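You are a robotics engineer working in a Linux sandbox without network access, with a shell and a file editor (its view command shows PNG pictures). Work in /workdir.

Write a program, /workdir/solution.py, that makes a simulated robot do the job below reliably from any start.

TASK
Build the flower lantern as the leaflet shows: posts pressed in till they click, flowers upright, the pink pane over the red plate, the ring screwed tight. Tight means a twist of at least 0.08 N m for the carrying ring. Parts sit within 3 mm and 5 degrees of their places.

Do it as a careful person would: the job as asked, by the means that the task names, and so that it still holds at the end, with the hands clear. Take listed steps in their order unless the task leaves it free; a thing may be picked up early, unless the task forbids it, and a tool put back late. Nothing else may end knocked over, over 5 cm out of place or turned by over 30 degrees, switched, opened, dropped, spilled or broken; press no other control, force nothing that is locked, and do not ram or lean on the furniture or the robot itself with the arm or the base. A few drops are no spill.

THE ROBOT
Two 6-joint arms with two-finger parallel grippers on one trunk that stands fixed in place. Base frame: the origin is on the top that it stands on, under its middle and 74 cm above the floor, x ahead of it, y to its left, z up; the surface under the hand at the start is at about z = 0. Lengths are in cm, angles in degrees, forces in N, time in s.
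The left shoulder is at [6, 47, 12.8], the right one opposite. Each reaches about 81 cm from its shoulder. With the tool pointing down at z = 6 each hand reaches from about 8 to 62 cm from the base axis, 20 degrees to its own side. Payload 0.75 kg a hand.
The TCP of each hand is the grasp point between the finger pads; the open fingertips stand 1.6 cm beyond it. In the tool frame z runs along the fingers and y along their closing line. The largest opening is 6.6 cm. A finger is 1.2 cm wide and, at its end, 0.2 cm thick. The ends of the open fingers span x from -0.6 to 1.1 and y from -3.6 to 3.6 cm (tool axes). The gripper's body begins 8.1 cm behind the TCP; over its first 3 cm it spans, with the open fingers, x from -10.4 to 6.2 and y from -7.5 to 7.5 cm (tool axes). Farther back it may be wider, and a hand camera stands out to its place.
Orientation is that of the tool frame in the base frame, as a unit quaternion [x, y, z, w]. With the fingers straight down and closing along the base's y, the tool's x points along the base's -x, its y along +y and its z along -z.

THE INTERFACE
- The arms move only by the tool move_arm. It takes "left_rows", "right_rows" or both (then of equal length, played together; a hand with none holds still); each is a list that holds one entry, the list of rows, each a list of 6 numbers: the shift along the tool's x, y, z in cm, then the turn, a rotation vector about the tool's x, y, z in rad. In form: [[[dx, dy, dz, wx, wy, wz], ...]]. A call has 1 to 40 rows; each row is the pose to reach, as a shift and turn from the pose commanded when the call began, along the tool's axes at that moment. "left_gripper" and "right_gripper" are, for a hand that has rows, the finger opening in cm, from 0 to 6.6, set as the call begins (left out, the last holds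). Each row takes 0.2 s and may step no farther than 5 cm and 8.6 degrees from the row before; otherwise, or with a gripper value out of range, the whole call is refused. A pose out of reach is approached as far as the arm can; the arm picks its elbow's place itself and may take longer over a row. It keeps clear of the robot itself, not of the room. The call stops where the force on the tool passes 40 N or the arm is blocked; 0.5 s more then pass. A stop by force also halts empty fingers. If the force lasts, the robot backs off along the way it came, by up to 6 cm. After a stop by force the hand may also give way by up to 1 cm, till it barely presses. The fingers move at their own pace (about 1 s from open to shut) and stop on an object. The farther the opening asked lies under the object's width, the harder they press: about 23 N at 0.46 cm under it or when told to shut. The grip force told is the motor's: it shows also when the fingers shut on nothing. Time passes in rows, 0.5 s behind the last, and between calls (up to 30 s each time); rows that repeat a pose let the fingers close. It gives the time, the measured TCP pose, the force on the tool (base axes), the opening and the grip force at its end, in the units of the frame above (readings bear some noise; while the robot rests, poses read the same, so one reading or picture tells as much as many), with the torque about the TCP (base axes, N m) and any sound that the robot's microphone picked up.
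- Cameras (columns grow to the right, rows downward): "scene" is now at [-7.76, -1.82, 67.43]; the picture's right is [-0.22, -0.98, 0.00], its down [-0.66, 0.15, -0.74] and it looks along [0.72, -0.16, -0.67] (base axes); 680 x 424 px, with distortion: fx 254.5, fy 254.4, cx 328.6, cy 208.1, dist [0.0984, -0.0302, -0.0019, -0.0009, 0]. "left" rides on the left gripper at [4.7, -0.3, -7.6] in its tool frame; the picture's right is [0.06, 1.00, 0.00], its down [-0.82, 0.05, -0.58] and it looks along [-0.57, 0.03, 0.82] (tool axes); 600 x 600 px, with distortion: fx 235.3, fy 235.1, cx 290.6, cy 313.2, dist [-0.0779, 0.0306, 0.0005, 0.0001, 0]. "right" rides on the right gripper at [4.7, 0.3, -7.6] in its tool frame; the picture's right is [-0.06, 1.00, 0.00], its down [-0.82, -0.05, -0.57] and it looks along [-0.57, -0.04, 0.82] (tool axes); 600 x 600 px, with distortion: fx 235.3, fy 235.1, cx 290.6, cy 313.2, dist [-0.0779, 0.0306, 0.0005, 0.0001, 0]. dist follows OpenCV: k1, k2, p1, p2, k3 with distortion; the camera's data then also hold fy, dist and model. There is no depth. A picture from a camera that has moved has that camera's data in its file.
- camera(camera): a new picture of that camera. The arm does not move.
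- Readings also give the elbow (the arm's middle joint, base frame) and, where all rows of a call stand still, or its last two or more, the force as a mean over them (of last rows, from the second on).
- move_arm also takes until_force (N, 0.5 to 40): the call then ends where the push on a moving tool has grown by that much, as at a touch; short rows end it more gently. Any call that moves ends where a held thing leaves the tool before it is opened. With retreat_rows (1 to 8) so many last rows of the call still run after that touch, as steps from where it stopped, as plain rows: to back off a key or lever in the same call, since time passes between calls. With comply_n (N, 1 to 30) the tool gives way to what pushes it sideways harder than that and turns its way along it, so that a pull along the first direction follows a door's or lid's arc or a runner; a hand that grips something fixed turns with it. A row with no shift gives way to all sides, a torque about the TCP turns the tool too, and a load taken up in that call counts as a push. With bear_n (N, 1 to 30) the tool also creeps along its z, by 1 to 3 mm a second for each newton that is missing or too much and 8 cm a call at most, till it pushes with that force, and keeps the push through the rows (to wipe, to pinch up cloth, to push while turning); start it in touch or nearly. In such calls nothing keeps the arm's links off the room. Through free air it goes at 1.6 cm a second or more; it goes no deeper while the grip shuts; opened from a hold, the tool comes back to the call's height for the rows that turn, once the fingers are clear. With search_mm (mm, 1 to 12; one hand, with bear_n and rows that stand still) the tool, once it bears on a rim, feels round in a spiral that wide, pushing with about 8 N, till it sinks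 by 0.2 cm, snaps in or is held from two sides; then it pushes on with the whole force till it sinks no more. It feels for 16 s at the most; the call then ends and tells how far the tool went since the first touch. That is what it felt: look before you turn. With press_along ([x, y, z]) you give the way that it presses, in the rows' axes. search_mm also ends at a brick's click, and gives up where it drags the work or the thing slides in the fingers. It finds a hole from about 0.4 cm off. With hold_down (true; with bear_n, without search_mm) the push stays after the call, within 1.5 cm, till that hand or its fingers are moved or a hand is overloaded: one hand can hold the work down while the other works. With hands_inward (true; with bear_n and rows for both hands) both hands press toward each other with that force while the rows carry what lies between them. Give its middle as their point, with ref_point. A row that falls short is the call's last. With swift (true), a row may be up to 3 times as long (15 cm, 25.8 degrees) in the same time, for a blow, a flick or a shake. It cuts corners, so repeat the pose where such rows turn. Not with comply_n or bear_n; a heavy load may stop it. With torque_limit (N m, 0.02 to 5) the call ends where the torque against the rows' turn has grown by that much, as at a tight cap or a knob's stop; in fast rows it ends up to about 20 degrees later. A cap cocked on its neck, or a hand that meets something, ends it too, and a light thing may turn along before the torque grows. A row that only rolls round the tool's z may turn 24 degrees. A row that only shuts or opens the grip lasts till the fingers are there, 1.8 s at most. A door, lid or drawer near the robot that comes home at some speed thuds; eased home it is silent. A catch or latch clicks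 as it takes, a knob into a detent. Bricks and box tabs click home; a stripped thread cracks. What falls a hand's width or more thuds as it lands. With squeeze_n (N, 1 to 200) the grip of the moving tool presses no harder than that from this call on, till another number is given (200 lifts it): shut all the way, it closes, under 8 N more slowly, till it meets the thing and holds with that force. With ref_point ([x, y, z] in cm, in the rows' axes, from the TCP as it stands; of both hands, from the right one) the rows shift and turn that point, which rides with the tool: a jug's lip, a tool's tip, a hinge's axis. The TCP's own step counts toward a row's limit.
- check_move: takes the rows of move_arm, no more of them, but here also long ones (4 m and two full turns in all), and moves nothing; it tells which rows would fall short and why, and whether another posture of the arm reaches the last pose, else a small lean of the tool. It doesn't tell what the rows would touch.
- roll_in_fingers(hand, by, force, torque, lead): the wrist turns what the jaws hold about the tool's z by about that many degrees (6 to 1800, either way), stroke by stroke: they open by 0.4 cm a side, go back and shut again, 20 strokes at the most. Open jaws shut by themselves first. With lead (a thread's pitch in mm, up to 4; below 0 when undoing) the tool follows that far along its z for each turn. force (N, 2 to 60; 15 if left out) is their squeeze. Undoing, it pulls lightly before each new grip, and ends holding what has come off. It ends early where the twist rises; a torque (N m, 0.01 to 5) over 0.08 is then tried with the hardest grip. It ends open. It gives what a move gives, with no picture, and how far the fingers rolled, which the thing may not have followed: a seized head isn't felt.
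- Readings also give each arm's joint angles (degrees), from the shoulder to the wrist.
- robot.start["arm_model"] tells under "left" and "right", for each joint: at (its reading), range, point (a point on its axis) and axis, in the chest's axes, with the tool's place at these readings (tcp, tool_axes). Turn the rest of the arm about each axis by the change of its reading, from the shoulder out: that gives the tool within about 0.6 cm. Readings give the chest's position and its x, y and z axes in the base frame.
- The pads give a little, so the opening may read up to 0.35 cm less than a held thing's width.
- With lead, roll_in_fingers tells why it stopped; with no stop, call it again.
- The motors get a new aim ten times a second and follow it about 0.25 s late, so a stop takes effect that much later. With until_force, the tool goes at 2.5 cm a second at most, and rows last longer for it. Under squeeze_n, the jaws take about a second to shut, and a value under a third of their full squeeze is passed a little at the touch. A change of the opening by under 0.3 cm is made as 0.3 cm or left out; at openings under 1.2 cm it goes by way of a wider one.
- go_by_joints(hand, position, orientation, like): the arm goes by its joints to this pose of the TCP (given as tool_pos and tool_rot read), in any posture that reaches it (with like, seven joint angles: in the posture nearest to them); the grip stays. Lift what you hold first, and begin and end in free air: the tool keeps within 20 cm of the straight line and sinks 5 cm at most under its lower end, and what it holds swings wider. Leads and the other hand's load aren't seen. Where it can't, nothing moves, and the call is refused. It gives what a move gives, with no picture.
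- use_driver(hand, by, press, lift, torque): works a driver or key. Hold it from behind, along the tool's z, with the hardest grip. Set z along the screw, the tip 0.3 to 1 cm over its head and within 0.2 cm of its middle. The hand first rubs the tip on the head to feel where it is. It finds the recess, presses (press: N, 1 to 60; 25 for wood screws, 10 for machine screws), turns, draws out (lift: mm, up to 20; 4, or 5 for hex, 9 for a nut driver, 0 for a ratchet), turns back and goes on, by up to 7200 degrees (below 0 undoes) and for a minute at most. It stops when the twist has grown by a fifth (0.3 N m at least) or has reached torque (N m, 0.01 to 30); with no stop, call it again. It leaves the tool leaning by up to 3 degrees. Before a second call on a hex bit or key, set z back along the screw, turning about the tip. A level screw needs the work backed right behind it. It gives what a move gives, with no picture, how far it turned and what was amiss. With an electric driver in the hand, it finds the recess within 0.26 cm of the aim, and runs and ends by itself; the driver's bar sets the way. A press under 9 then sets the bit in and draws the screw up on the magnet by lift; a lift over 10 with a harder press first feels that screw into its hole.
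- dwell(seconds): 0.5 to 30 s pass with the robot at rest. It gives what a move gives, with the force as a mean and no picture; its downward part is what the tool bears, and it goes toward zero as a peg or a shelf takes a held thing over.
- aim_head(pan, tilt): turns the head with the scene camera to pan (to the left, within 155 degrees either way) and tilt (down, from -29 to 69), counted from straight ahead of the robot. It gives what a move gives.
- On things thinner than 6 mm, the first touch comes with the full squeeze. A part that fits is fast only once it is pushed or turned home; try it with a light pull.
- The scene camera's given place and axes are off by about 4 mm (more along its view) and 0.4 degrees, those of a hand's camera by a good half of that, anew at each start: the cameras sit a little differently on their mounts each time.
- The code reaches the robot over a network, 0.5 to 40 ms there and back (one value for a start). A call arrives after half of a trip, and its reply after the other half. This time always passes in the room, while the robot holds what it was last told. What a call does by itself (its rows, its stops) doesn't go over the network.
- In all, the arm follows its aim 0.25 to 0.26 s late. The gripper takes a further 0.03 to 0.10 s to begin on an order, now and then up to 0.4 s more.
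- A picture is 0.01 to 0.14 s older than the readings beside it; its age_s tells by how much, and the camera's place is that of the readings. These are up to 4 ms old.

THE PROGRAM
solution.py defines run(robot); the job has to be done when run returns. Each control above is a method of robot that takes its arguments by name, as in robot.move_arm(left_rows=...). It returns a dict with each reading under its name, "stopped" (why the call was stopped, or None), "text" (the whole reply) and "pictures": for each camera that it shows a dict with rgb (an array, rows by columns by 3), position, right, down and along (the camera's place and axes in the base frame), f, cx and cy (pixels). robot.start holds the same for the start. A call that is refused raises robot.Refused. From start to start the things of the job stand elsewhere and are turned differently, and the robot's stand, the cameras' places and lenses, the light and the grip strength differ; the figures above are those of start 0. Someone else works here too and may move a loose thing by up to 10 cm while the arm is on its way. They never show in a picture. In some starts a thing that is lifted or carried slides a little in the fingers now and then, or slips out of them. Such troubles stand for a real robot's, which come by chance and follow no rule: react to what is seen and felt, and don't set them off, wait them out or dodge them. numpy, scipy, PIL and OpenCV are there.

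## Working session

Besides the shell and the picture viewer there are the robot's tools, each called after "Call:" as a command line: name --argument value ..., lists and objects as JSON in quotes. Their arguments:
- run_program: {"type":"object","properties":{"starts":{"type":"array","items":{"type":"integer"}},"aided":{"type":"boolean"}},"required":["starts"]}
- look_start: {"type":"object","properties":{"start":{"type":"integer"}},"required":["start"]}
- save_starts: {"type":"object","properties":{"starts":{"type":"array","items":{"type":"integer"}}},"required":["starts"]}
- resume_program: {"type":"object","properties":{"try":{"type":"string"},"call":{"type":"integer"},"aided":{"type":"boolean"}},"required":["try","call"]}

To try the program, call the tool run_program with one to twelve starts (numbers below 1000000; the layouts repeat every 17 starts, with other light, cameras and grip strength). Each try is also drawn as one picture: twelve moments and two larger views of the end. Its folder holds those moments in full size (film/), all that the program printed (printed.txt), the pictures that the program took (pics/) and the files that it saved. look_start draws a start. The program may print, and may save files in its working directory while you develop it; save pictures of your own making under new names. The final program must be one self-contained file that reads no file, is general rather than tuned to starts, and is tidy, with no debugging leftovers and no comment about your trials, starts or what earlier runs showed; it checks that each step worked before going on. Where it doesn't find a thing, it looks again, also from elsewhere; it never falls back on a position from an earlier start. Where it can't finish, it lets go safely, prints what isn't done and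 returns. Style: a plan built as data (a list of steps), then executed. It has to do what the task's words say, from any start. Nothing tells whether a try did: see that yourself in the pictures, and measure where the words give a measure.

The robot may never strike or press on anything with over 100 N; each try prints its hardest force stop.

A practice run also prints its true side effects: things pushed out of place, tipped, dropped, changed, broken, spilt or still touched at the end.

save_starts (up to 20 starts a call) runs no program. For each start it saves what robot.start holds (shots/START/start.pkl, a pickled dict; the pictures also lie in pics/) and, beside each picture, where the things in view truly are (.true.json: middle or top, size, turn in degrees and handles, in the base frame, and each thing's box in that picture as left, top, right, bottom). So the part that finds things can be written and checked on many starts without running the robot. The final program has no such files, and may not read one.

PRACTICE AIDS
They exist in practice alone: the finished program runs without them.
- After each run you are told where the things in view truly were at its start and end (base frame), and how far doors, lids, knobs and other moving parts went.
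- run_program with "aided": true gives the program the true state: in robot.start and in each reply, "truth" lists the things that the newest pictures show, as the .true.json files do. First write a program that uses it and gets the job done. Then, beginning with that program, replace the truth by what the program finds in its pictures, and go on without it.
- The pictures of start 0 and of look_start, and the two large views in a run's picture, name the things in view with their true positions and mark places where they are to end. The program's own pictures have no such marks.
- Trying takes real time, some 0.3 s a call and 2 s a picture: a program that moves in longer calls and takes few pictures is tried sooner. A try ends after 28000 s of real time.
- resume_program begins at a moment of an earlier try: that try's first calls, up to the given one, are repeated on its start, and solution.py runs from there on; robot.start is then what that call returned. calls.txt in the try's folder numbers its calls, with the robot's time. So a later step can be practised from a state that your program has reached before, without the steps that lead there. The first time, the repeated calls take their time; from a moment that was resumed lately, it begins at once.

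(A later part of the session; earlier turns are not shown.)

```bash
cd /workdir; cat src/f_bench.py
```

```text
# ------------------------------------------------------------------------------------- bench

LEAFLET = Body(Shape('white', [np.r_[outline(12.5, 27, 0, 18, -4.5), outline(6, 27, 27, 11.5, -4.5)]]), pose())
PARTS = [ROOF, *PANES.values(), POST, POST, POST, POST, LIGHT, RING]
ARM_DOUBT = np.array([1, 1, 1, 3, 3, 3, .7, .7, .7, .3, .3, .3, .25, .25, .25])
NEAR = np.array([.5, .5, .4, 2., 2., 3.])       # the doubt in a pose just found
STEADY = np.array([.3, .3, .2, .4, .4, 1.5])    # the same for the base
STATIONS = (0, 20, 0), (-35, 35, 50), (-30, 50, -40), (0, 50, 0), (30, 50, 40), (35, 35, -50)
PARKED = (42, 40, 25), -35, 0       # place, heading and tilt of the left hand; the right mirrors it
OUTLOOKS = ([((50, 22, 22), -25, 0), ((34, 14, 25), 10, 0), PARKED],
            [((56, 34, 20), -65, 15), ((50, 4, 24), -35, 30), ((31, 30, 22), -10, 0), PARKED])


class Bench:
    """The robot, and what it knows of the things on the table."""

    def __init__(self, robot):
        self.robot = robot
        self.arms = self.left, self.right = Arm(robot, 'left'), Arm(robot, 'right')
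        self.tints = {name: View(picture).table_tint() for name, picture in robot.start['pictures'].items()}
        self.head = camera_pose(robot.start['pictures']['scene'])
        self.base = None
        self.plate = None       # the turn about the base's z that brings its -y side to the red plate
        self.parts, self.holders = [], []
        self.clicks = {}        # for each socket, whether its post has clicked
        self.witness = None     # the arm whose camera watches the other at work on the lantern
        self.floor = 15.        # the height that travelling hands keep above

    @property
    def things(self):
        return self.parts + self.holders + ([self.base] if self.base else [])

    @property
    def framework(self):
        """What the next part has to be fitted to."""
        return self.fitted(ROOF) or [self.base] + self.fitted(POST)

    def others(self, *bodies):
        return [thing for thing in self.things if thing not in bodies]

    def fitted(self, shape=None):
        return [part for part in self.parts if shape in (None, part.shape) and part.carrier is self.base]

    def accept(self, part):
        """Counts a part as fitted if it is found down in the seat where it was left; tells whether it is."""
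        error = offset(part.T, self.base.T @ part.seat)
        print('  accept', error)  #dbg
        if norm(error[:2]) < .8 and -.8 < error[2] < .45 and norm(error[3:5]) < 6:
            part.ride(self.base)
            part.local = part.seat
        return part.carrier is self.base

    def other(self, arm):
        return self.right if arm is self.left else self.left

    def part(self, shape):
        """A part of this shape that is still to be fitted: one in a hand, or else the leftmost."""
        parts = [part for part in self.parts if part.shape is shape and part.carrier is not self.base]
        require(parts, 'the part is not in sight')
        return max(parts, key=lambda part: (part.carrier is not None, part.middle[1]))

    def clearance(self, arm, q, gap=None, spare=()):
        """How near the arm and its load come to anything but the spare bodies, up to 3 cm."""
        own = arm.bodies(q, gap or arm.gap)
        palm, other = own[0], self.other(arm)
        if arm.load and arm.load not in spare:
            own.append(Body(arm.load.shape, palm.T @ arm.load.local))
        scene = self.others(arm.load, *spare) + [LEAFLET]
        if other not in spare:
            scene += other.bodies(other.q, other.gap)
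        return min(palm.bottom - BOARD, *(a.gap(b) for a in own for b in scene))

    def travel(self, arm, T):
        """Takes a hand to a pose by its joints, over whatever is in the way."""
        def room(q):
            tip = arm.frames(q)[2]
            bottom = Body(arm.load.shape, tip @ arm.load.local).bottom if arm.load else tip[2, 3] - 2
            return min(self.clearance(arm, q), bottom - self.floor)

        start, goal = arm.q, arm.solve(T)
        if abs(start - goal).max() < 1.5:
            return
        margin = min(2., room(start), room(goal)) - .3
        for lift in (0, 5, 10, 15, 22, 30, 40):
            stops = start, start - lift * SHOULDER, goal - lift * SHOULDER, goal
            path = [q for a, b in zip(stops, stops[1:]) if abs(a - b).max() > .01
                    for q in between(a, b, [3, 3, 4, 6, 6, 7])]
            if all(room(q) > margin for q in path):
                return arm.follow(path)
        raise Trouble(f'the {arm.side} arm has no free way')

    def mirrored(self, arm, place, heading, tilt):
        out = 1 if arm is self.left else -1
        return tool(np.multiply(place, [1, out, 1]), heading * out, tilt)

    def park(self, arm):
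        self.witness = None
        self.travel(arm, self.mirrored(arm, *PARKED))

    def is_free(self, arm, T, spare=()):
        return arm.strain(T) < .8 and self.clearance(arm, arm.solve(T), spare=spare) > 2.5

    def look(self, arm=None):
        """A view from this arm's camera, or from the head."""
        name = arm.side if arm else 'scene'
        readings = self.robot.dwell(seconds=.6)
        view = View(self.robot.camera(camera=name)['pictures'][name])
        for each in self.arms:
            each.note(readings)
            view.hands += each.bodies(each.q, each.gap)[slice(1, 3) if each is arm else slice(None)]
        view.T, view.tint = arm.camera(arm.q) if arm else self.head, self.tints[name]
        return view

    def outlook(self, eyes, target, arms, spare=()):
        """An arm and a pose from which it sees target, with its camera at one of the first eyes, or None."""
        options = []
        for arm, (rank, eye), turn, tilt, roll in itertools.product(
                arms, enumerate(eyes), (-60, -30, 0, 30, 60), (0, 15, 30, 45, 60), range(-120, 121, 30)):
            T = tool(eye, bearing(eye - SHOULDERS[arm.side]) + turn, tilt, roll) @ pose(-arm.mount[:3, 3])
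            sight = apply(inverse(T @ arm.mount), target)
            aside = norm((sight[:2] / sight[2] - [0, -.6]) / [.8, .3])
            if sight[2] > 0 and aside < 1:
                options.append((aside + arm.strain(T) + abs(roll) / 200 + rank / 5, arm, T))
        for _, arm, T in sorted(options, key=lambda option: option[0]):
            if self.is_free(arm, T, spare):
                return arm, T

    def call_witness(self, arm):
        """Has the other hand watch the lantern from where it sees most of what this hand cannot."""
        middle = np.r_[arm.T[:2, 3], 15]
        eyes = [middle + apply(spin(turn), (out, 0, up))
                for turn in range(90, 151, 15) for out, up in ((24, 14), (24, 20))]
        eyes.sort(key=lambda eye: -abs(unit(eye - middle) @ arm.T[:3, 1]))
        outlook = self.outlook(eyes, middle, [self.other(arm)])
        require(outlook, 'there is no place to watch from')
        self.witness, T = outlook
        self.travel(self.witness, T)

    def refit(self, views, body, slack):
        """Corrects a body's pose from views, and tells how well they bear it out."""
        def rated(T, slack, reaches):
            body.T = T
            return fit(views, marks, others, {body: slack}, reaches), body.T

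        def best():
            return max(results, key=lambda result: result[0])

        marks = self.framework if body is self.base else [body]
        others, start = self.others(body), body.T
        results = [rated(start, slack, (7, 5, 3, 2, 2))]
        if best()[0] < .85:
            results.append(rated(start, slack, (18, 13, 9, 6, 4, 3, 2, 2)))
        if best()[0] < .85:
            matcher = Matcher(views, body.shape, others, body.middle)
            starts = [start]
            if body.carrier:
                starts.append(matcher.climb(start, np.array([.4, .2, .4, 0, 4, 0]), frame=body.carrier.T))
            steps = np.array([.3, .3, .3, 2, 2, 2] if body.carrier else [.8, .8, .4, 0, 0, 4])
            results += [rated(matcher.climb(T, steps), slack, (5, 3, 2, 2)) for T in starts]
        if body.shape is POST:
            T = best()[1]
            results += [rated(T @ pose(shift * Z), slack / 3, (2, 2, 2)) for shift in (-.5, -.3, -.15, .15, .3, .5)]
        support, body.T = best() if best()[0] > .5 else (0., start)
        print('  refit', body.shape.colour, [v.number for v in views], np.array([r[0] for r in results]), offset(body.T, start))  #dbg
        return support

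    def align(self, view):
        """Corrects a view's pose by where it shows the lantern; tells how well it does show it."""
        known = self.base.T
        support = self.refit([view], self.base, STEADY)
        view.T, self.base.T = known @ inverse(self.base.T) @ view.T, known
        return support

    def spot_base(self):
        """The base as the head sees it, and that view."""
        view = self.look()
        base = seek([view], BASE, [])
        require(base, 'the base is not in sight')
        fit([view], [base], [], {base: LOOSE * [1, 1, .01, .01, .01, 1]}, (4, 3, 2, 2))
        return base, view

    def take_station(self, arm, target, turn, tilt, roll):
        """Points a hand at target from above, turned from the arm's own bearing by turn."""
        heading = bearing(target - SHOULDERS[arm.side]) + turn
        for angle in sorted(range(0, 65, 5), key=lambda angle: abs(angle - tilt)):
            T = tool(target, heading, angle, roll) @ pose(-21 / np.cos(np.radians(angle)) * Z)
            if self.is_free(arm, T, self.arms):
                return self.travel(arm, T)

    def calibrate(self):
        """Finds the errors of both arms and of the head from pictures of the base."""
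        for arm in self.arms:
            self.park(arm)
        base, _ = self.spot_base()
        first, sights = base.T, []
        for arm in self.arms:
            for station in STATIONS:
                self.take_station(arm, apply(base.T, BASE_TOP * Z), *station)
                view, seen = self.look(arm), Body(BASE, base.T)
                if self.refit([view], seen, LOOSE):
                    edges = Outline(view, seen, [])
                    edges.search(2)
                    edges.weight *= edges.seen & (abs(edges.errors()[1]) < 1.2)
                    sights.append((arm, arm.q, edges))
                    misfit = self.adjust(sights, base, first)
            self.park(arm)
            require(sum(sight[0] is arm for sight in sights) > 3, 'the base is not seen by the hand')
        again, view = self.spot_base()
        print('calibrated', len(sights), misfit, again.T[:3, 3] - first[:3, 3], self.left.error, self.right.error)  #dbg
        require(norm(again.T[:3, 3] - first[:3, 3]) < .4 and misfit < 1, 'the base has been moved')
        fit([view], [base], [], {view: np.full(6, .5)})
        self.head, self.base = view.T, base

    def adjust(self, sights, base, first):
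        """Fits the arms' errors and the base's place to all sights; gives the misfit in pixels."""
        def residuals(x):
            self.left.error, self.right.error = x[:30].reshape(2, 15) * ARM_DOUBT
            base.T = nudged(first, np.r_[x[30:32], 0, 0, 0, 2 * x[32]])
            errors = []
            for arm, q, edges in sights:
                edges.view.T, edges.body = arm.camera(q), base
                errors.append(edges.errors()[1] * np.sqrt(edges.weight))
            return np.concatenate(errors + [x])

        errors = residuals(least_squares(residuals, np.zeros(33), max_nfev=8).x)
        return np.sqrt(np.mean(errors[:-33] ** 2))

    def survey(self):
        """Finds the base and every part that is neither fitted nor held."""
        for arm in self.arms:
            self.park(arm)
        views, self.floor = [self.look()], 15.
        for outlooks in OUTLOOKS:
            for arm in self.arms:
                for T in (self.mirrored(arm, *outlook) for outlook in outlooks):
                    if not arm.load and self.is_free(arm, T, self.arms):
                        self.travel(arm, T)
                        views.append(self.look(arm))
            missing = self.take_stock(views)
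            if not missing:
                break
        self.floor = 3.
        self.holders = [Body(HOLDERS[part.shape], upright(part.T)) for part in self.parts
                        if part.shape in HOLDERS and not part.carrier and self.base.gap(part) > 1]

    def take_stock(self, views):
        """Finds all loose things anew in views, first where they were; gives the shapes that they don't show."""
        guesses = [part for part in self.parts if not part.carrier]
        self.parts = [part for part in self.parts if part.carrier]
        if fit(views, [self.base], self.parts, {self.base: RESTING}, (4, 3, 2, 2)) < .5:
            found = seek(views, BASE, [])
            require(found, 'the base is not in sight')
            self.base.T = nearest(found.T, self.base.T)
        for guess in guesses:
            found, trust = study(views, guess, self.things)
            tell(self, found, 'again %.2f' % trust)  #dbg
            if trust > .55 and all(found.gap(part) > -.3 for part in self.parts if not part.carrier):
                guess.T = found.T
                self.parts.append(guess)
                if guess.seat is not None:
                    self.accept(guess)
        wanted, missing = list(PARTS), []
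        for part in self.parts:
            wanted.remove(part.shape)
        for shape in wanted:
            found = seek(views, shape, self.things)
            tell(self, found, 'survey') if found else print('missing', shape.colour)  #dbg
            if found:
                self.parts.append(found)
            else:
                missing.append(shape)
        return missing
```

```bash
cd /workdir; cat src/g_hand.py
```

```text
# ---------------------------------------------------------------------------------- handling

# A way to take a part: the tool's pose in the part's frame, what speaks against it, the opening
# to come with, the opening that then holds the part, and how far the part is lifted at first.
Grip = collections.namedtuple('Grip', 'T cost opening width lift')


def grips(point, headings, tilts, depth, opening, width, lift, cost=0.):
    """Grips whose fingers cross a point depth beyond the TCP; the first tilt is the best."""
    return [Grip(tool(point, heading, tilt) @ pose(-depth * Z), cost + abs(tilt - tilts[0]) / 40,
                 opening, width, lift) for heading in headings for tilt in tilts]


HALVES, QUARTERS, ALL_ROUND = (0, 180), (0, 90, 180, 270), range(0, 360, 15)
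BASE_GRIPS = [grip for turn in QUARTERS for grip in grips(
    apply(spin(turn), (0, -4.4, 1.6)), (turn, turn + 180), (20, 10, 30, 40), 1.6, OPEN, 4.85, .4)]
LIGHT_GRIPS = grips(2.2 * Z, ALL_ROUND, (25, 0, 12, 35, 45, 55), 1, 5.2, 3.65, 4)
ANY_HEADING, ANY_TILT = range(0, 360, 8), sorted(range(-42, 49, 6), key=abs)
CRAMPED_LIGHT_GRIPS = (grips(2.7 * Z, ANY_HEADING, ANY_TILT, 1.2, 4.7, 3.65, 2.5)
                       + grips(3.8 * Z, ANY_HEADING, ANY_TILT, 1.2, 2, .8, 2.5, 1.))    # by the flame
POST_GRIPS = grips(11.4 * Z, QUARTERS, (15, 5, 25, 35), 0, 4, 1.75, 3)
PANE_SIDE_GRIPS = [grip for turn in HALVES for height in (8.6, 9.4) for grip in grips(
    apply(spin(turn), (-3.8, 0, height)), [turn], (70, 65, 75), 0, 2, .35, 13.5)]
PANE_TOP_GRIPS = grips(10.4 * Z, HALVES, (25, 20), .4, 2, .35, 0)
ROOF_GRIPS = grips(5.3 * Z, QUARTERS, (25, 15, 35), .8, 5, 3.15, 4)
STANDING_RING_GRIPS = grips(2.55 * Z, (90, 270), (50, 40), 1, 5, 3.1, 4)
NUT_GRIPS = [grip._replace(T=grip.T @ spin(turn)) for turn in HALVES
             for grip in grips(.2 * Z, (90, 270), (95, 101, 90), 1, 4, 1.65, 5)]
HOOP_GRIP = 3.2     # how far above the ring's foot the hoop is held
HOOP_GRIPS = grips(HOOP_GRIP * Z, HALVES, [0], 0, 2.4, .35, 4)

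STANDOFF = 5.5      # how far from a part the hand stops to look


def outpost(T, grip):
    """Where a hand looks before it goes to T: behind it, and beside it for a part that is thin."""
    aside = -4 * np.sign(T[0, 1]) if grip.width < .5 else 0
    return T @ pose((0, aside, -STANDOFF))


def effort(bench, arm, poses, opening, spare, limit):
    """What it costs a hand to be at these poses, for its reach and for lack of room; it stops at a limit."""
    strain = cost = max(map(arm.strain, poses))
    for T in poses:
        if cost < limit:
            room = bench.clearance(arm, arm.solve(T), opening, spare)
            cost = max(cost, strain + max(0, 1.8 - room) ** 2) if room > 0 else np.inf
    return cost


def easiest(bench, arm, body, hold, goals, height, limit=np.inf):
    """The cost and index of the goal to which a hand that holds a body at hold brings it most easily.

    The body must come from height above the goal.
    """
    options, best = [], (limit, None)
    for index, goal in enumerate(goals):
        poses = goal @ hold, raised(goal, height) @ hold
        turning = abs(arm.solve(poses[0]) - arm.solve(body.T @ hold))[3:].max() / 400
        options.append((turning + max(map(arm.strain, poses)), turning, index, poses))
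    for least, turning, index, poses in sorted(options, key=lambda option: option[0]):
        if least < best[0]:
            cost = turning + effort(bench, arm, poses, 3., [body, bench.base, bench.other(arm)], best[0] - turning)
            best = (cost, index) if cost < best[0] else best
    return best


def choose(bench, body, arms, ways, goals, height, limit=np.inf):
    """The arm and the grip by which a body is most easily brought to one of the goals, or None."""
    options = []
    for arm, grip in itertools.product(arms, ways):
        T = body.T @ grip.T
        poses = T, outpost(T, grip), raised(T, grip.lift)
        cost = grip.cost + min(.5, norm(offset(poses[1], arm.T) / np.repeat([10, 100], 3)))
        options.append((cost + max(map(arm.strain, poses)), cost, arm, grip, poses))
    best = None
    for least, cost, arm, grip, poses in sorted(options, key=lambda option: option[0]):
        if least < limit:
            other = bench.other(arm)
            cost += effort(bench, arm, poses, grip.opening, [body] if other.load else [body, other], limit - cost)
            more, index = easiest(bench, arm, body, grip.T, goals, height, limit - cost) if cost < limit else (0, None)
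            if index is not None:
                best, limit = (arm, grip), cost + more
    if best: print('  choose', best[0].side, 'cost %.2f tilt %.0f heading %.0f' % (limit, 180 - lean(body.T @ best[1].T), bearing(-(body.T @ best[1].T)[:3, 0])))  #dbg
    return best


def examine(bench, arm, body):
    """Finds from close by how a body lies, loose or in the other hand."""
    view = bench.look(arm)
    trust = bench.refit([view], body, NEAR)
    if trust < .8 and not body.carrier:
        seen, merit = study([view], body, bench.others(body))
        if merit > max(trust, .6):
            body.T = seen.T
            trust = bench.refit([view], body, NEAR)
    tell(bench, body, '  examine %d trust %.2f' % (view.number, trust))  #dbg
    require(trust, 'the part is not where it was')


def pick(bench, body, arms, ways, goals, height):
    """Takes a body, from its place or from the other hand, by a grip that suits one of the goals."""
    for looks in range(5):
        choice = choose(bench, body, arms, ways, goals, height)
        require(choice, 'there is no way to take hold of the part')
        arm, grip = choice
        ready, other = outpost(body.T @ grip.T, grip), bench.other(arm)
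        if looks and norm(offset(ready, arm.T) / np.repeat([2, 15], 3)) < 1:
            break
        require(looks < 4, 'it is not clear how the part lies')
        if not other.load:
            bench.park(other)
        bench.travel(arm, ready)
        arm.fingers(OPEN)
        examine(bench, arm, body)
    arm.fingers(grip.opening)
    arm.slide(body.T @ grip.T @ pose(-3.5 * Z), body.T @ grip.T)
    arm.settle(body.T @ grip.T)
    print('  at grasp', offset(arm.T, body.T @ grip.T))  #dbg
    arm.fingers(0)
    print('  gap', arm.gap, arm.reply[arm.side + '_finger_force'], offset(arm.T, body.T @ grip.T))  #dbg
    arm.grip = grip
    if not max(.15, grip.width * .93 - .2) < arm.gap < grip.width * 1.07 + .25:
        release(arm)
        raise Trouble('the fingers have missed the part')
    arm.hold(body)
    if other.load is body:
        release(other)
        bench.park(other)
    else:
        arm.slide(raised(arm.T, grip.lift), step=1)


def take(bench, body, arms, ways, goals, height):
    """Has a body in one of these hands; gives that arm, and the goal that it reaches most easily."""
    if body.carrier not in arms:
        pick(bench, body, arms, ways, goals, height)
    arm = body.carrier
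    index = easiest(bench, arm, body, inverse(body.local), goals, height)[1]
    require(index is not None, 'the part cannot be brought to its place')
    return arm, goals[index]


def release(arm):
    """Opens the fingers and draws back."""
    arm.fingers(arm.grip.opening)
    arm.slide(arm.T @ pose(-STANDOFF * Z))


def free_spots(bench, body):
    """The places in the middle of the table that are farthest from other things."""
    def room(spot):
        return min(other.distance(spot[None])[0] for other in bench.others(body))

    return sorted(grid((38, -2), (55, 8), 4).reshape(-1, 3), key=room, reverse=True)[:8]


def set_down(bench, arm, T):
    bench.travel(arm, arm.bringing(raised(T, 4)))
    arm.slide(arm.bringing(raised(T, .3)), step=1, free=False)
    release(arm)


def check(bench, arm, part):
    """Measures a part and the lantern against each other, with the witness if there is one."""
    base, views = bench.base, [bench.look(arm)]
    slack = {base: STEADY, part: NEAR}
    seen = bench.refit(views, base, STEADY)
    if bench.witness:
        views.append(bench.look(bench.witness))
        slack[views[1]] = STEADY
        seen = bench.align(views[1])
    require(seen, 'the lantern is not where it was')
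    require(bench.refit(views, part, NEAR), 'the part is not where it should be')
    if bench.witness:
        support = fit(views, bench.framework + [part], bench.things, slack, (5, 3, 2, 2))
        print('  joint %.2f' % support)  #dbg
    rel(bench, part)  #dbg
```

```bash
cd /workdir; cat src/h_steps.py src/i_plan.py
```

```text
# ------------------------------------------------------------------------------------- steps

WORKPLACE = np.array([39.3, -11.5, 0])      # the right hand can work all round the lantern here
MEETING = np.array([38., 0., 10.])          # where the left hand passes a pane to the right
ROOF_SEAT = POST_TOP - .75
BOSS_TOP, STUD_TOP = ROOF_SEAT + 5.95, ROOF_SEAT + 6.7
TIGHT = .08     # N m


def at_workplace(bench):
    error = offset(nearest(bench.base.T, pose()), pose(WORKPLACE))
    return -3.5 < error[0] < 1.8 and abs(error[1]) < 3.5 and norm(error[3:5]) < 3 and abs(error[5]) < 8


def bring_base(bench):
    """Slides the base to where the right hand can work on it, with its sides along x and y."""
    base = bench.base

    def room(T):
        gaps = [Body(BASE, T).gap(other) - (2 if other.shape is LIGHT else 0) for other in bench.others(base)]
        return min(.8, *gaps)

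    shifts = sorted(grid((-2, -2), (.1, 2.1), 1).reshape(-1, 3), key=norm)
    place = max((pose(WORKPLACE + shift) for shift in shifts), key=room)
    arms = [arm for arm in bench.arms if arm.load in (None, base)]
    arm, goal = take(bench, base, arms, BASE_GRIPS, [place @ spin(turn) for turn in QUARTERS], 1)
    half = nudged(base.T, offset(raised(goal, .4), base.T) / 2)
    half = max((pose(shift) @ half for shift in (ORIGIN, 2 * Y, -2 * Y, 2 * X, -2 * X)), key=room)
    arm.slide(arm.bringing(half), arm.bringing(raised(goal, .4)), step=1)
    arm.settle(arm.bringing(goal))
    release(arm)
    examine(bench, arm, base)
    base.T = nearest(base.T, place)
    require(at_workplace(bench), 'the base has not followed')


def fetch(bench, shape, arms, ways, seat, turns, height):
    """Brings a part to height above its seat on the base; gives the arm, and the seat as it is turned."""
    base = bench.base
    arm, goal = take(bench, bench.part(shape), arms, ways, [base.T @ seat @ spin(turn) for turn in turns], height)
    seat = inverse(base.T) @ goal
    bench.park(bench.other(arm))
    bench.travel(arm, arm.bringing(raised(base.T @ seat, height)))
    return arm, seat


def is_at(bench, part, seat, within):
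    error = offset(part.T, bench.base.T @ seat)
    print('  is_at', error)  #dbg
    return norm(error[:3]) < within and norm(error[3:5]) < 10 * within


def enter(bench, arm, mouth, point, within):
    """Feeds a point of the load into its opening; mouth is the load's pose on the base as it gets there."""
    target = apply(bench.base.T @ mouth, point)
    arm.aim(point, target, within)
    print('  aimed', arm.gains(point)[0] - target, offset(arm.load.T, bench.base.T @ mouth)[3:])  #dbg
    for push in (.5, .8):
        height = arm.dip(point, target[2] - push)
        print('  dip', arm.gains(point)[0] - target, arm.reply[arm.side + '_contact_force'], arm.wind)  #dbg
        if height < target[2] - .3:
            return True
    return False


def lodge(bench, arm, stages, point, within):
    """Looks, aims and tries till the load has gone through these poses on the base.

    At the first of them, a point of the load is at the mouth of its opening.
    """
    part, base = arm.load, bench.base
    check(bench, arm, part)
    for _ in range(6):
        arm.settle(arm.bringing(raised(base.T @ stages[0], .7)))
        check(bench, arm, part)
        if not is_at(bench, part, raised(stages[0], .7), .5):
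            continue
        if enter(bench, arm, stages[0], point, within):
            arm.slide(*(arm.bringing(base.T @ stage) for stage in stages[1:]), step=.3, free=False)
            print('  in', offset(part.T, base.T @ stages[-1]), arm.reply[arm.side + '_contact_force'], arm.wind)  #dbg
            check(bench, arm, part)
            if is_at(bench, part, stages[-1], .5):
                return
            arm.slide(raised(arm.T, (base.T @ stages[0])[2, 3] - part.T[2, 3] + 1), step=.5)
            check(bench, arm, part)
    raise Trouble('the part does not enter its place')


def leave(bench, arm, seat):
    """Lets go of the load, and makes sure by a picture that it sits in its place."""
    part = arm.load
    release(arm)
    part.T, part.seat = bench.base.T @ seat, seat
    check(bench, arm, part)
    require(bench.accept(part), 'the part does not sit in its place')


def fit_light(bench):
    """Sets the light into the well; if it stands cramped, it is first put down in the open."""
    if not at_workplace(bench):
        bring_base(bench)
    light, seat = bench.part(LIGHT), pose(WELL_FLOOR * Z)
    goals = [bench.base.T @ seat @ spin(turn) for turn in ALL_ROUND]
    if not light.carrier and not choose(bench, light, bench.arms, LIGHT_GRIPS, goals, 4.5, 3.5):
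        goals = [pose(spot) @ spin(turn) for spot in free_spots(bench, light) for turn in ALL_ROUND[::3]]
        set_down(bench, *take(bench, light, bench.arms, CRAMPED_LIGHT_GRIPS, goals, 4))
    arm, seat = fetch(bench, LIGHT, bench.arms, LIGHT_GRIPS, seat, ALL_ROUND, 4.5)
    lodge(bench, arm, [raised(seat, BASE_TOP - WELL_FLOOR), raised(seat, .25)], ORIGIN, .1)
    leave(bench, arm, seat)


def fit_post(bench, x, y):
    """Sets a post into a socket and presses it in."""
    socket = pose((x * SOCKET, y * SOCKET, SOCKET_FLOOR))
    arm, seat = fetch(bench, POST, [bench.right], POST_GRIPS, socket, QUARTERS, 4)
    arm.clicked = False
    lodge(bench, arm, [raised(seat, BASE_TOP - SOCKET_FLOOR), raised(seat, .1)], ORIGIN, .08)
    arm.press(16)
    arm.relax()
    print('  clicked', arm.clicked)  #dbg
    bench.clicks[x, y] = arm.clicked
    leave(bench, arm, seat)


def press_posts(bench):
    """Presses with shut fingers on each post that has not clicked yet."""
    arm = bench.right
    for (x, y), force in itertools.product(bench.clicks, (24, 30)):
        if not bench.clicks[x, y]:
            top = apply(bench.base.T, (x * SOCKET, y * SOCKET, POST_TOP))
            tip = tool(top, bearing(top - SHOULDERS[arm.side]), 8) @ pose(-1.6 * Z)
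            bench.travel(arm, raised(tip, 4))
            arm.fingers(0)
            arm.clicked = False
            arm.settle(raised(tip, .6))
            arm.slide(tip, free=False)
            arm.press(force)
            arm.relax()
            bench.clicks[x, y] = arm.clicked
            print('  clicked', arm.clicked)  #dbg
            arm.slide(raised(tip, 4))
    if not all(bench.clicks.values()):
        print('A post stands in its socket and is pressed hard, but no click was heard.')


def find_plate(bench):
    """Looks at the sides of the base in turn for the red plate; one side may be out of sight."""
    unseen = []
    for turn in (0, 270, 180, 90):
        side = bench.base.T @ spin(turn)
        eyes = [apply(side, (x, -7 - out, height)) for x in (0, -7, 7) for out, height in ((14, 24), (9, 26))]
        outlook = bench.outlook(eyes, apply(side, (0, -7, 1.2)), bench.arms, bench.arms)
        if not outlook:
            unseen.append(turn)
            continue
        arm, T = outlook
        bench.park(bench.other(arm))
        bench.travel(arm, T)
        view = bench.look(arm)
        require(bench.align(view), 'the lantern is not where it was')
        samples = apply(side, [(x, -6.9, z) for x in (-1.2, -.6, 0, .6, 1.2) for z in (.8, 1.2, 1.6)])
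        print('  plate', view.number, turn, view.at(view.share('red'), view.project(samples)).mean())  #dbg
        if view.at(view.share('red'), view.project(samples)).mean() > .4:
            bench.plate = turn
            return
    require(len(unseen) == 1, 'the red plate is not in sight')
    bench.plate = unseen[0]


def offer(bench, part, ways, goals):
    """Has the left hand hold a part out to the right hand, unless that has it already."""
    if part.carrier is not bench.right:
        arm, goal = take(bench, part, [bench.left], ways, goals, 0)
        bench.park(bench.right)
        bench.travel(arm, arm.bringing(goal))


def fit_pane(bench, colour, turn):
    """Slides a pane down between two posts, at a turn from the red plate, one corner first."""
    pane, base = bench.part(PANES[colour]), bench.base
    offer(bench, pane, PANE_SIDE_GRIPS, [pose(MEETING) @ spin(90 + half) for half in HALVES])
    slot = spin(bench.plate + turn) @ pose((0, -SOCKET, BASE_TOP))
    arm, seat = fetch(bench, pane.shape, [bench.right], PANE_TOP_GRIPS, slot, HALVES, 14)
    bench.call_witness(arm)
    checkpoint(bench, 'above_' + colour)  #dbg
    near = np.sign(apply(inverse(pane.T), arm.camera(arm.q)[:3, 3])[0])
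    corner = near * 4.2 * X

    def cocked(angle, inward, depth):
        """The pane with its near corner lowest, inward of the groove's floor and depth below its mouth."""
        place = corner - near * (inward - .05) * X + (POST_TOP - BASE_TOP - depth) * Z
        return seat @ pose(place) @ spin(near * angle, Y) @ pose(-corner)

    stages = (4.5, .22, 0), (4.5, -.15, .5), (4, -.15, 1.1), (0, .05, 2.5)
    lodge(bench, arm, [cocked(*stage) for stage in stages], corner, .08)
    arm.slide(arm.bringing(raised(base.T @ seat, .2)), step=.8, free=False)
    print('  down', offset(pane.T, base.T @ seat), arm.reply['right_contact_force'], arm.wind)  #dbg
    leave(bench, arm, seat)


def fit_roof(bench):
    arm, seat = fetch(bench, ROOF, [bench.right], ROOF_GRIPS, pose(ROOF_SEAT * Z), QUARTERS, 4)
    bench.call_witness(arm)
    checkpoint(bench, 'above_roof')  #dbg
    lodge(bench, arm, [raised(seat, POST_TOP - ROOF_SEAT), seat], ORIGIN, .1)
    leave(bench, arm, seat)


def fit_ring(bench):
    """Sets the ring on its stud and turns it there till the thread has caught; if it stands, it is first laid down."""
    ring, base, nut = bench.part(RING), bench.base, ORIGIN
    if not ring.carrier and lean(ring.T) < 45:
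        place = np.r_[ring.middle[:2], ring.bottom]
        goals = [pose(place) @ T for tilt in (90, -90) for T in resting(RING, [0], tilt, ALL_ROUND)]
        set_down(bench, *take(bench, ring, [bench.left], STANDING_RING_GRIPS, goals, 4))
        examine(bench, bench.left, ring)
    held_out = raised(pose(MEETING), 9) @ spin(-30) @ spin(35, X)
    offer(bench, ring, NUT_GRIPS, [held_out @ spin(10 + half) for half in HALVES])
    arm, _ = fetch(bench, RING, [bench.right], HOOP_GRIPS, pose(STUD_TOP * Z), ALL_ROUND, 1.2)
    arm.roll(-90 - arm.q[5])
    bench.call_witness(arm)
    checkpoint(bench, 'above_ring')  #dbg

    def caught():
        check(bench, arm, ring)
        place = (inverse(base.T) @ ring.T)[:3, 3] - STUD_TOP * Z
        print('  nut', place)  #dbg
        return place[2] < -.13 and norm(place[:2]) < .3

    caught()
    for _ in range(8):
        hand = tool(apply(base.T, (STUD_TOP + .6) * Z), arm.q[0] + 90)
        arm.settle(hand @ pose(-ring.local[:3, 3]))
        caught()
        stud = apply(base.T, STUD_TOP * Z)
        arm.aim(nut, stud, .06)
        arm.dip(nut, stud[2] - .5)
        print('  dip', arm.gains(nut)[0] - stud, arm.reply['right_contact_force'], arm.wind)  #dbg
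        arm.roll(180, torque_limit=.1)
        print('  turned', arm.gains(nut)[0] - stud, arm.reply['right_contact_force'], arm.wind)  #dbg
        if caught():
            break
        arm.dip(nut, stud[2] + .3)
        if caught():
            arm.dip(nut, stud[2] - .3)
            break
        arm.dip(nut, stud[2] + .6)
        arm.roll(-90 - arm.q[5])
    else:
        raise Trouble('the thread does not catch')
    arm.relax()
    arm.fingers(5)
    ring.ride(base)
    ring.local = pose((BOSS_TOP + .3) * Z, rot(bearing(ring.local[:3, 0]) * Z))


def grip_ring(bench, arm, ring):
    """Takes the ring on its stud by the hoop, with the wrist turned back, and bears down on it lightly."""
    heading = arm.q[0] + 70
    hand = tool(apply(ring.T, HOOP_GRIP * Z), heading + wrap(bearing(ring.T[:3, 0]) - heading, 180))
    arm.fingers(5)
    if norm(offset(hand, arm.T)[:3]) > 1.5:
        bench.travel(arm, raised(hand, 4))
    arm.roll(arm.solve(hand)[5] - arm.q[5])
    require(bench.refit([bench.look(arm)], bench.base, STEADY), 'the lantern is not where it was')
    hand[:3, 3] = apply(ring.T, HOOP_GRIP * Z)
    if norm(offset(hand, arm.T) / [.3, .3, .3, 1.5, 1.5, 5]) > 1:
        arm.settle(hand)
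    arm.aim(ORIGIN, hand[:3, 3], .1)
    arm.fingers(0, 16)
    print('  regrip', offset(arm.T, hand), arm.gap)  #dbg
    require(.1 < arm.gap < .8, 'the fingers have missed the ring')
    arm.dip(ORIGIN, arm.T[2, 3] - .3)


def draw_tight(arm, friction):
    """Turns the ring on by small steps; tells whether it then bears the twist that makes it tight."""
    arm.dip(ORIGIN, arm.T[2, 3] - .5)
    twists = [0]
    while len(twists) < 12 and min(twists[-2:]) < 2 * TIGHT:
        twists.append(arm.roll(1.5) - friction)
        print('    twist %.2f wind %.2f q %.1f' % (twists[-1], arm.wind[5], arm.q[5]), arm.T[2, 3])  #dbg
    return np.mean(twists[-2:]) > 1.4 * TIGHT


def tighten_ring(bench):
    """Turns the ring by half turns, with a new grip for each, till it is tight."""
    arm, (ring,) = bench.right, bench.fitted(RING)
    bench.park(bench.left)
    frictions, tight = [.03], False
    for _ in range(20):
        grip_ring(bench, arm, ring)
        start = arm.q[5]
        frictions.append(arm.roll(180, 5, torque_limit=.07))
        print('  turned %.0f twist %.2f' % (arm.q[5] - start, frictions[-1]), arm.wind, arm.T[:3, 3])  #dbg
        if arm.reply['stopped'] or frictions[-1] > 1.5 * TIGHT:
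            tight = draw_tight(arm, max(0, np.median(frictions[:-1])))
        ring.local = ring.local @ spin(start - arm.q[5])
        arm.relax()
        arm.fingers(5)
        if tight:
            break
    arm.slide(raised(arm.T, 4))
    require(tight, 'the ring does not get tight')
    bench.call_witness(arm)
    check(bench, arm, ring)
    print('  ring height', ring.local[:3, 3] - BOSS_TOP * Z)  #dbg
    require(ring.local[2, 3] < BOSS_TOP + .3, 'the ring is tight but not down on the roof')
# -------------------------------------------------------------------------------------- plan

PLAN = [
    ('calibrate the arms', Bench.calibrate),
    ('find the parts', Bench.survey),
    ('bring the base to the workplace', bring_base),
    ('set the light into the well', fit_light),
    ('press in the far left post', fit_post, 1, 1),
    ('press in the far right post', fit_post, 1, -1),
    ('press in the near left post', fit_post, -1, 1),
    ('press in the near right post', fit_post, -1, -1),
    ('see that all posts have clicked', press_posts),
    ('find the red plate', find_plate),
    ('slide in the blue pane', fit_pane, 'blue', 180),
    ('slide in the yellow pane', fit_pane, 'yellow', -90),
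    ('slide in the green pane', fit_pane, 'green', 90),
    ('slide in the pink pane', fit_pane, 'pink', 0),
    ('put on the roof', fit_roof),
    ('set the ring on its stud', fit_ring),
    ('screw the ring tight', tighten_ring),
]
ATTEMPTS = 4


def get_clear(bench):
    """Raises each hand, an empty one first, till it and its load are clear of other things."""
    for arm in sorted(bench.arms, key=lambda arm: arm.load is not None):
        if not arm.load and arm.gap < 1.5:
            arm.fingers(2)
        for _ in range(5):
            if bench.clearance(arm, arm.q) < 1.5 and arm.strain(raised(arm.T, 3)) < np.inf:
                arm.slide(raised(arm.T, 3), step=1)


def carry_out(bench, title, action, *arguments):
    """Does one step, and after any trouble looks at everything anew and tries again."""
    fitted = len(bench.fitted())
    for attempt in range(ATTEMPTS):
        try:
            if attempt and bench.base:
                get_clear(bench)
                bench.survey()
            if len(bench.fitted()) <= fitted:
                action(bench, *arguments)
            checkpoint(bench, NAMES[[s[0] for s in PLAN].index(title)] if title not in NAMES else title)  #dbg
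            return True
        except (Trouble, bench.robot.Refused) as trouble:
            print(f'Trouble in trying to {title}: {trouble}')
            print(traceback.format_exc()); checkpoint(bench, 'trouble%d' % bench.robot.n)  #dbg
    return False


def withdraw(bench):
    """Puts down whatever is still held, and takes the hands away."""
    for arm in bench.arms:
        try:
            get_clear(bench)
            if arm.load:
                shift = free_spots(bench, arm.load)[0] - np.r_[arm.load.middle[:2], arm.load.bottom]
                set_down(bench, arm, pose(shift) @ arm.load.T)
            bench.park(arm)
        except (Trouble, bench.robot.Refused) as trouble:
            print(f'Trouble in withdrawing the {arm.side} hand: {trouble}')


def run(robot):
    bench = Bench(robot)
    undone = list(itertools.dropwhile(lambda step: carry_out(bench, *step), PLAN))
    withdraw(bench)
    print('Not done: ' + '; '.join(step[0] for step in undone) if undone else 'The lantern is built.')
```

```bash
cd /workdir; for f in hooks.py x2.py r0.py r2.py st.py lib.py ed.py cases.py sum.sh lg.sh sh.py; do echo "=== $f"; cat dev/$f; done; ls dev runs | head -120
```

```text
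=== hooks.py

# ---- dev hooks
import pickle, time, sys, traceback, os
np.set_printoptions(precision=2, suppress=True, linewidth=200)
if __name__ == '<run_path>':
    _log = open('log.txt', 'w', buffering=1); _print = print
    def print(*a, **k): _print(*a, file=_log, **k)
class Proxy:
    def __init__(s, robot): s.__dict__.update(r=robot, n=0, shots=0, clock=0, start=robot.start, Refused=robot.Refused, last=robot.start, truth=robot.start.get('truth', []))
    def __getattr__(s, k):
        f = getattr(s.r, k)
        def call(**kw):
            r = f(**kw); s.n += 1; s.last = r; s.clock = r.get('clock', s.clock)
            if k == 'camera': s.truth = r.get('truth', [])
            if r.get('stopped'): print('   [%d] STOP' % s.n, r['stopped'])
            extra = {a: b for a, b in r.items() if 'sound' in a or 'heard' in a}
            if extra: print('   [%d]' % s.n, extra)
            return r
        return call
def _names():
    d = {id(v): ('g', k) for k, v in globals().items() if isinstance(v, (type, Shape, Body)) and not k.startswith('_') and (not isinstance(v, type) or v.__module__ == Shape.__module__)}
    d.update({id(v): ('p', k) for k, v in PANES.items()}); return d
def dump(obj, name):
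    names = _names()
    class P(pickle.Pickler):
        def persistent_id(s, o): return ('r', 0) if isinstance(o, Proxy) else names.get(id(o))
    with open(name, 'wb') as f: P(f).dump(obj)
def undump(name, robot=None):
    class U(pickle.Unpickler):
        def persistent_load(s, p): return robot if p[0] == 'r' else PANES[p[1]] if p[0] == 'p' else globals()[p[1]]
    return U(open(name, 'rb')).load()
_look = Bench.look
def _saving_look(self, arm=None):
    v = _look(self, arm); r = self.robot; name = arm.side if arm else 'scene'
    v.number = r.shots
    dump(dict(pic=r.last['pictures'][name], cam=name, T=v.T, tint=v.tint, hands=v.hands, truth=r.truth, call=r.n, things=self.things,
              arms={a.side: dict(q=a.q, error=a.error, gap=a.gap, mount=a.mount, T=a.T, load=a.load) for a in self.arms}), 'shot%03d.pkl' % r.shots)
    r.shots += 1
    return v
Bench.look = _saving_look
def true_of(truth, body):
    key = {BASE: 'base', POST: 'corner post', ROOF: 'roof', RING: 'ring', LIGHT: 'votive'}.get(body.shape, body.shape.colour + ' flower')
    c = [t for t in truth if key in t['name']]
    return min(c, key=lambda t: norm(np.array(t['centre']) - body.middle)) if c else None
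def tell(bench, body, tag=''):
    t = true_of(bench.robot.truth, body)
    s = '%s %s %s yaw %.1f lean %.1f' % (tag, body.shape.colour, body.T[:3, 3], bearing(body.T[:3, 0]), lean(body.T))
    if t: s += ' | true c %s yaw %s tilt %s foot %s dxy %s' % (t['centre'], t['yaw'], t['tilt'], t['foot_top_z'], (body.middle - t['centre'])[:2])
    print(s)
def checkpoint(bench, tag):
    dump((bench, bench.robot.n, bench.robot.shots), 'state_%s.pkl' % tag)
    print('== %s call %d clock %.0f real %.0f cpu %.0f' % (tag, bench.robot.n, bench.robot.clock, time.time() - _t0, time.process_time()))
_t0 = time.time()
def resume(robot, run, tag):
    p = Proxy(robot); bench, p.n, p.shots = undump('/workdir/runs/%s/state_%s.pkl' % (run, tag), p); return bench
def rel(bench, part):
    t, tb = true_of(bench.robot.truth, part), true_of(bench.robot.truth, bench.base)
    d = part.middle - bench.base.middle
    print('  rel', part.shape.colour, d, 'lean %.1f' % lean(part.T), *(('err', d - np.subtract(t['centre'], tb['centre']), 'tilt', t['tilt'], 'foot', t['foot_top_z'], 'base', tb['centre'], tb['yaw']) if t and tb else ()))
def auto(robot, *cands):
    "resume the candidate (run, tag) that fits robot.start"
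    st = robot.start; best = None
    for run, tag in cands:
        b, n, shots = undump('/workdir/runs/%s/state_%s.pkl' % (run, tag))
        d = 99
        if 'right_tool_pos' in st: d = sum(abs(joints(a.side, read_pose(st, a.side)) - a.q).sum() for a in b.arms)
        elif os.path.exists('/workdir/runs/%s/shot%03d.pkl' % (run, shots - 1)):
            s = undump('/workdir/runs/%s/shot%03d.pkl' % (run, shots - 1))
            if s['cam'] in st['pictures']: d = norm(np.subtract(s['pic']['position'], st['pictures'][s['cam']]['position']))
        if best is None or d < best[0]: best = d, run, tag
    print('resuming', best); return resume(robot, *best[1:])
=== x2.py
NAMES = 'cal survey base light post1 post2 post3 post4 press plate blue yellow green pink roof ring tight'.split()
STEPS = [(n, *s[1:]) for n, s in zip(NAMES, PLAN)]
def go(b, first=None, last=None):
    try:
        for step in STEPS[NAMES.index(first) if first else 0: NAMES.index(last) + 1 if last else None]:
            if not carry_out(b, *step): break
    except Exception:
        print(traceback.format_exc()); checkpoint(b, 'fail')
=== r0.py
_run = run
def run(robot):
    global _bench
    try: _run(Proxy(robot))
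    except Exception: print(traceback.format_exc())
=== r2.py
Body.seat = None
def run(robot):
    b = auto(robot, ('030_start7', 'ring')); b.clicks = {}
    global ATTEMPTS; ATTEMPTS = 1
    go(b, 'tight', 'tight')
    status(b, 'end')
=== st.py
def status(b, tag):
    a = b.right; rep = a.reply; b.look(b.left)
    t = {x['name']: x for x in b.robot.truth}
    r, ba, ro = t.get('carrying ring'), t.get('lantern base'), t.get('lantern roof')
    print(tag, 'q', a.q, 'wind', a.wind, 'F', a.reply['right_contact_force'], 'M', rep['right_wrist_torque'], a.reply['right_wrist_torque'], 'gap', a.gap, 'tcp', a.T[:3, 3])
    print('      ring', r and (r['centre'], r['yaw'], r['tilt'], r['foot_top_z']), 'roof', ro and (ro['centre'], ro['yaw'], ro['tilt']), 'base', ba and (ba['centre'], ba['yaw']))
def roll(a, by, step=20, **opt):
    n = int(np.ceil(abs(by) / step)); q0 = a.q[5]
    rows = [[0, 0, 0, 0, 0, np.radians(by * (k + 1) / n)] for k in range(n)]
    a.note(a.robot.move_arm(right_rows=[rows], **opt))
    print('   roll', by, opt, 'went %.1f' % (a.q[5] - q0), '|', a.reply['clock'], 'M', a.reply['right_wrist_torque'], 'gap', a.gap, 'z %.2f' % a.T[2, 3])
    a.command = a.q.copy() if a.reply['stopped'] else a.command + np.eye(6)[5] * by
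    return a.reply['stopped']
=== lib.py
import os, pickle, glob, time, sys, json
for _f in sorted(glob.glob('/workdir/src/[a-z]_*.py')) + ['/workdir/dev/hooks.py']: exec(compile(open(_f).read(), _f, 'exec'))
def load(run, i):
    s = undump(f'/workdir/runs/{run}/shot{i:03d}.pkl'); v = View(s['pic']); v.T, v.tint, v.hands, v.s = s['T'], s['tint'], s['hands'], s
    return v
def overlay(view, bodies, scene=(), crop=None, sc=2, reach=3, hands=False):
    img = cv2.resize(view.rgb[..., ::-1].copy(), None, fx=sc, fy=sc, interpolation=cv2.INTER_CUBIC)
    pts = []
    for b in bodies:
        o = Outline(view, b, list(scene) + list(bodies)); o.search(reach)
        if not len(o.local): continue
        P, e, _ = o.errors(); uv = view.project(P); pts.append(uv)
        for p, ee, s, bo in zip(uv, e, o.seen, o.border):
            col = (0, 0, 255) if not s or abs(ee) > 1.2 else (0, 255, 0) if bo else (255, 128, 0)
            cv2.circle(img, tuple((((p + .5) * sc - .5) * 8).astype(int)), 6, col, -1, cv2.LINE_AA, 3)
    if hands:
        m = cv2.resize(view.silhouette(view.hands), None, fx=sc, fy=sc, interpolation=cv2.INTER_NEAREST)
        cv2.drawContours(img, cv2.findContours(m, cv2.RETR_LIST, cv2.CHAIN_APPROX_NONE)[0], -1, (255, 0, 255), 1)
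    if isinstance(crop, str) and pts:
        p = np.vstack(pts); crop = np.r_[np.maximum(p.min(0) - 15, 0), p.max(0) + 15].astype(int)
    if crop is not None and not isinstance(crop, str): img = img[int(crop[1] * sc):int(crop[3] * sc), int(crop[0] * sc):int(crop[2] * sc)]
    return img
def sheet(ims, cols, out='/workdir/v/a.png', cell=None):
    if cell: ims = [cv2.resize(i, None, fx=min(cell[0] / i.shape[1], cell[1] / i.shape[0]), fy=min(cell[0] / i.shape[1], cell[1] / i.shape[0]), interpolation=cv2.INTER_AREA) for i in ims]
    H = max(i.shape[0] for i in ims); W = max(i.shape[1] for i in ims)
    ims = [cv2.copyMakeBorder(i, 0, H - i.shape[0], 0, W - i.shape[1], 0) for i in ims]
    while len(ims) % cols: ims.append(ims[0] * 0)
    cv2.imwrite(out, np.vstack([np.hstack(ims[j:j + cols]) for j in range(0, len(ims), cols)]))
def truebody(t):
    n = t['name']; c = np.array(t['centre'])
    sh = BASE if 'base' in n else POST if 'corner post' in n else ROOF if 'roof' in n else RING if 'ring' in n else LIGHT if 'votive' in n else PANES.get(n.split()[0])
    if sh is None: return None
    return Body(sh, pose((c[0], c[1], t['foot_top_z'][0]), rot(t['yaw'] * Z)))
def truths(k):
    tr = {}
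    for c in ('scene', 'left', 'right'):
        for t in json.load(open(f'/workdir/shots/{k}/pics/000_{c}.true.json'))['things']: tr[t['name'] + str(t['centre'])] = t
    return list(tr.values())
class Fake:
    "kinematic robot without pictures"
    Refused = Exception
    def __init__(s, k):
        s.start = pickle.load(open(f'/workdir/shots/{k}/start.pkl', 'rb')); s.n = s.rows = 0
        s.T = {h: read_pose(s.start, h) for h in ('left', 'right')}; s.gap = dict(left=6.6, right=6.6); s.c = {h: links(h, joints(h, T) + SAG)[2] for h, T in s.T.items()}
    def reply(s):
        r = dict(stopped=None); s.n += 1
        for h, T in s.T.items(): r.update({h + '_tool_pos': T[:3, 3], h + '_tool_rot': Rotation.from_matrix(T[:3, :3]).as_quat(), h + '_finger_gap': s.gap[h], h + '_finger_force': 0, h + '_contact_force': 0})
        return r
    def move_arm(s, **kw):
        for h in s.T:
            if h + '_rows' in kw:
                rows = np.array(kw[h + '_rows'][0]); s.rows += len(rows); q0 = joints(h, s.T[h]); last = np.eye(4)
                for row in rows:
                    D = pose(row[:3], rot(np.degrees(row[3:]))); o = offset(D, last); last = D; assert norm(o[:3]) <= 5 and norm(o[3:]) <= 8.6
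                    c = joints(h, s.c[h] @ D) - SAG; q0 = np.clip(q0, c - PLAY, c + PLAY)
                s.c[h] = s.c[h] @ D; s.T[h] = links(h, q0)[2]
            if h + '_gripper' in kw: s.gap[h] = max(kw[h + '_gripper'], .4)
        return s.reply()

class Shot(Bench):
    "a bench made from a saved shot"
    def __init__(s, v):
        th = v.s['things']; s.base = [t for t in th if t.shape is BASE][0]; s.holders = [t for t in th if t.shape.colour == 'table']; s.parts = [t for t in th if t is not s.base and t not in s.holders]
        s.v = v; v.number = 0; s.witness = None; s.robot = type('R', (), dict(truth=v.s['truth']))
    def look(s, arm=None): return s.v
=== ed.py
def sub(f, a, b):
    f = '/workdir/src/' + f; s = open(f).read(); assert s.count(a) == 1, (f, a, s.count(a)); open(f, 'w').write(s.replace(a, b))
def span(f, a, b, new):
    "replace from a up to (not including) b"
    f = '/workdir/src/' + f; s = open(f).read(); assert s.count(a) == 1, (f, a, s.count(a)); i = s.index(a); j = s.index(b, i + 1) if b else len(s); open(f, 'w').write(s[:i] + new + s[j:])
=== cases.py
exec(open('/workdir/dev/lib.py').read())
import re
def cases(*runs):
    "(kind, run, shots, colour, logged place)"
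    out = []
    for run in sorted(sum((glob.glob('/workdir/runs/%s*' % a) for a in runs), [])):
        lines = open(run + '/log.txt').read().split('\n'); run = os.path.basename(run)
        for i, l in enumerate(lines):
            m = re.match(r'  examine (\d+) trust (\S+) (\w+) \[(.*?)\]', l)
            if m: out.append(('E', run, [int(m[1])], m[3], np.array(m[4].split(), float)))
            m = re.match(r'  rel (\w+) \[(.*?)\]', l)
            if m:
                for k in (1, 2):
                    n = re.match(r'  refit \w+ \[(.*?)\]', lines[i - k])
                    if n: out.append(('C', run, [int(x) for x in n[1].split(',')], m[1], np.array(m[2].split(), float))); break
    return out
def setup(case):
    kind, run, shots, colour, place = case
    views = [load(run, i) for i in shots]; b = Shot(views[0])
    for v, i in zip(views, shots): v.number = i
    pool = [x for x in b.things if x.shape.colour == colour]
    body = min(pool, key=lambda x: norm(x.T[:3, 3] - place) if kind == 'E' else norm(x.middle - b.base.middle - place))
    return b, views, body
def name(body): return {BASE: 'base', POST: 'post', LIGHT: 'light', ROOF: 'roof', RING: 'ring'}.get(body.shape, body.shape.colour)
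if __name__ == '__main__' and sys.argv[0].endswith('cases.py'):
    cs = cases('032'); print(collections.Counter((c[0], c[3], len(c[2])) for c in cs))
=== sum.sh
#!/bin/bash
for r in /workdir/runs/$1_*; do echo "## $(basename $r): $(tail -1 $r/log.txt | cut -c1-100)"; grep -E "^==" $r/log.txt | grep -v above | awk '{printf "%s:%s ", $2,$4}'; echo; grep -E "^Trouble|STOP|clicked False|Error" $r/log.txt | grep -v "torque grew" | cut -c1-150 | uniq -c; done
=== lg.sh
#!/bin/bash
# lg.sh run from to
sed -n "/^== $2 /,/^== $3 /p" /workdir/runs/$1/log.txt | grep -vE "^    aim|^    press|^  File|^    [a-z^~]|^Traceback|^$|^<run|^ +\^|^ +~" | cut -c1-${4:-190}
=== sh.py
exec(open('/workdir/dev/lib.py').read())
# sh.py run shot... : the shots with what the program believed
run = sys.argv[1]; ims = []
for i in sys.argv[2:]:
    if '_' in i: run = i; continue
    v = load(run, int(i)); th = [t for t in v.s['things'] if t.shape.colour != 'table']
    im = overlay(v, th, sc=1) if os.environ.get('O', '1') == '1' else v.rgb[..., ::-1].copy()
    cv2.putText(im, f"{run} {i} {v.s['cam']} call {v.s['call']}", (10, 20), 0, .6, (255, 255, 0), 2); ims.append(im)
    if os.environ.get('T'): print(i, [(t['name'][:14], t['centre'], t['yaw'], t['tilt']) for t in v.s['truth'] if os.environ['T'] in t['name']])
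sheet(ims, min(len(ims), int(os.environ.get('C', 3))), cell=(640, 640))
dev:
arm.py
cal.pkl
cal0.pkl
cam.py
cases.py
common.py
dry.py
e1.py
e10.py
e11.py
e12.py
e2.py
e3.py
e4.py
e5.py
e6.py
e7.py
e8.py
e9.py
ed.py
errs.py
fit0.py
hooks.py
kin.py
lg.sh
lib.py
mont.py
mot0.py
moves.py
r0.py
r1.py
r2.py
r3.py
sh.py
show_ring.py
st.py
sum.sh
t.py
t2.py
world.py
x0.py
x1.py
x2.py
x3.py

runs:
002_start3
003_start0
004_start0
005_start0
005_start14
005_start2
006_start0
007_start0
008_start0
009_start0
010_start0
011_start0
012_start0
013_start0
014_start0
015_start0
016_start0
017_start0
017_start10
017_start7
018_start0
018_start10
018_start7
019_start0
019_start10
019_start11
019_start4
019_start7
019_start9
020_start0
020_start3
020_start9
021_start0
021_start12
021_start16
021_start3
021_start7
021_start9
022_start3
023_start0
023_start11
023_start3
023_start4
023_start7
023_start9
024_start7
025_start7
026_start7
027_start7
028_start7
029_start7
030_start7
031_start7
032_start17
032_start18
032_start19
032_start22
032_start23
032_start25
032_start27
032_start29
032_start30
032_start31
032_start32
032_start33
```

```bash
cd /workdir; mkdir -p bak/26; cp src/* bak/26/; python dev/sh.py 032_start25 68 032_start32 61 032_start27 53 69 82 84
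```

```text
(no output)
```

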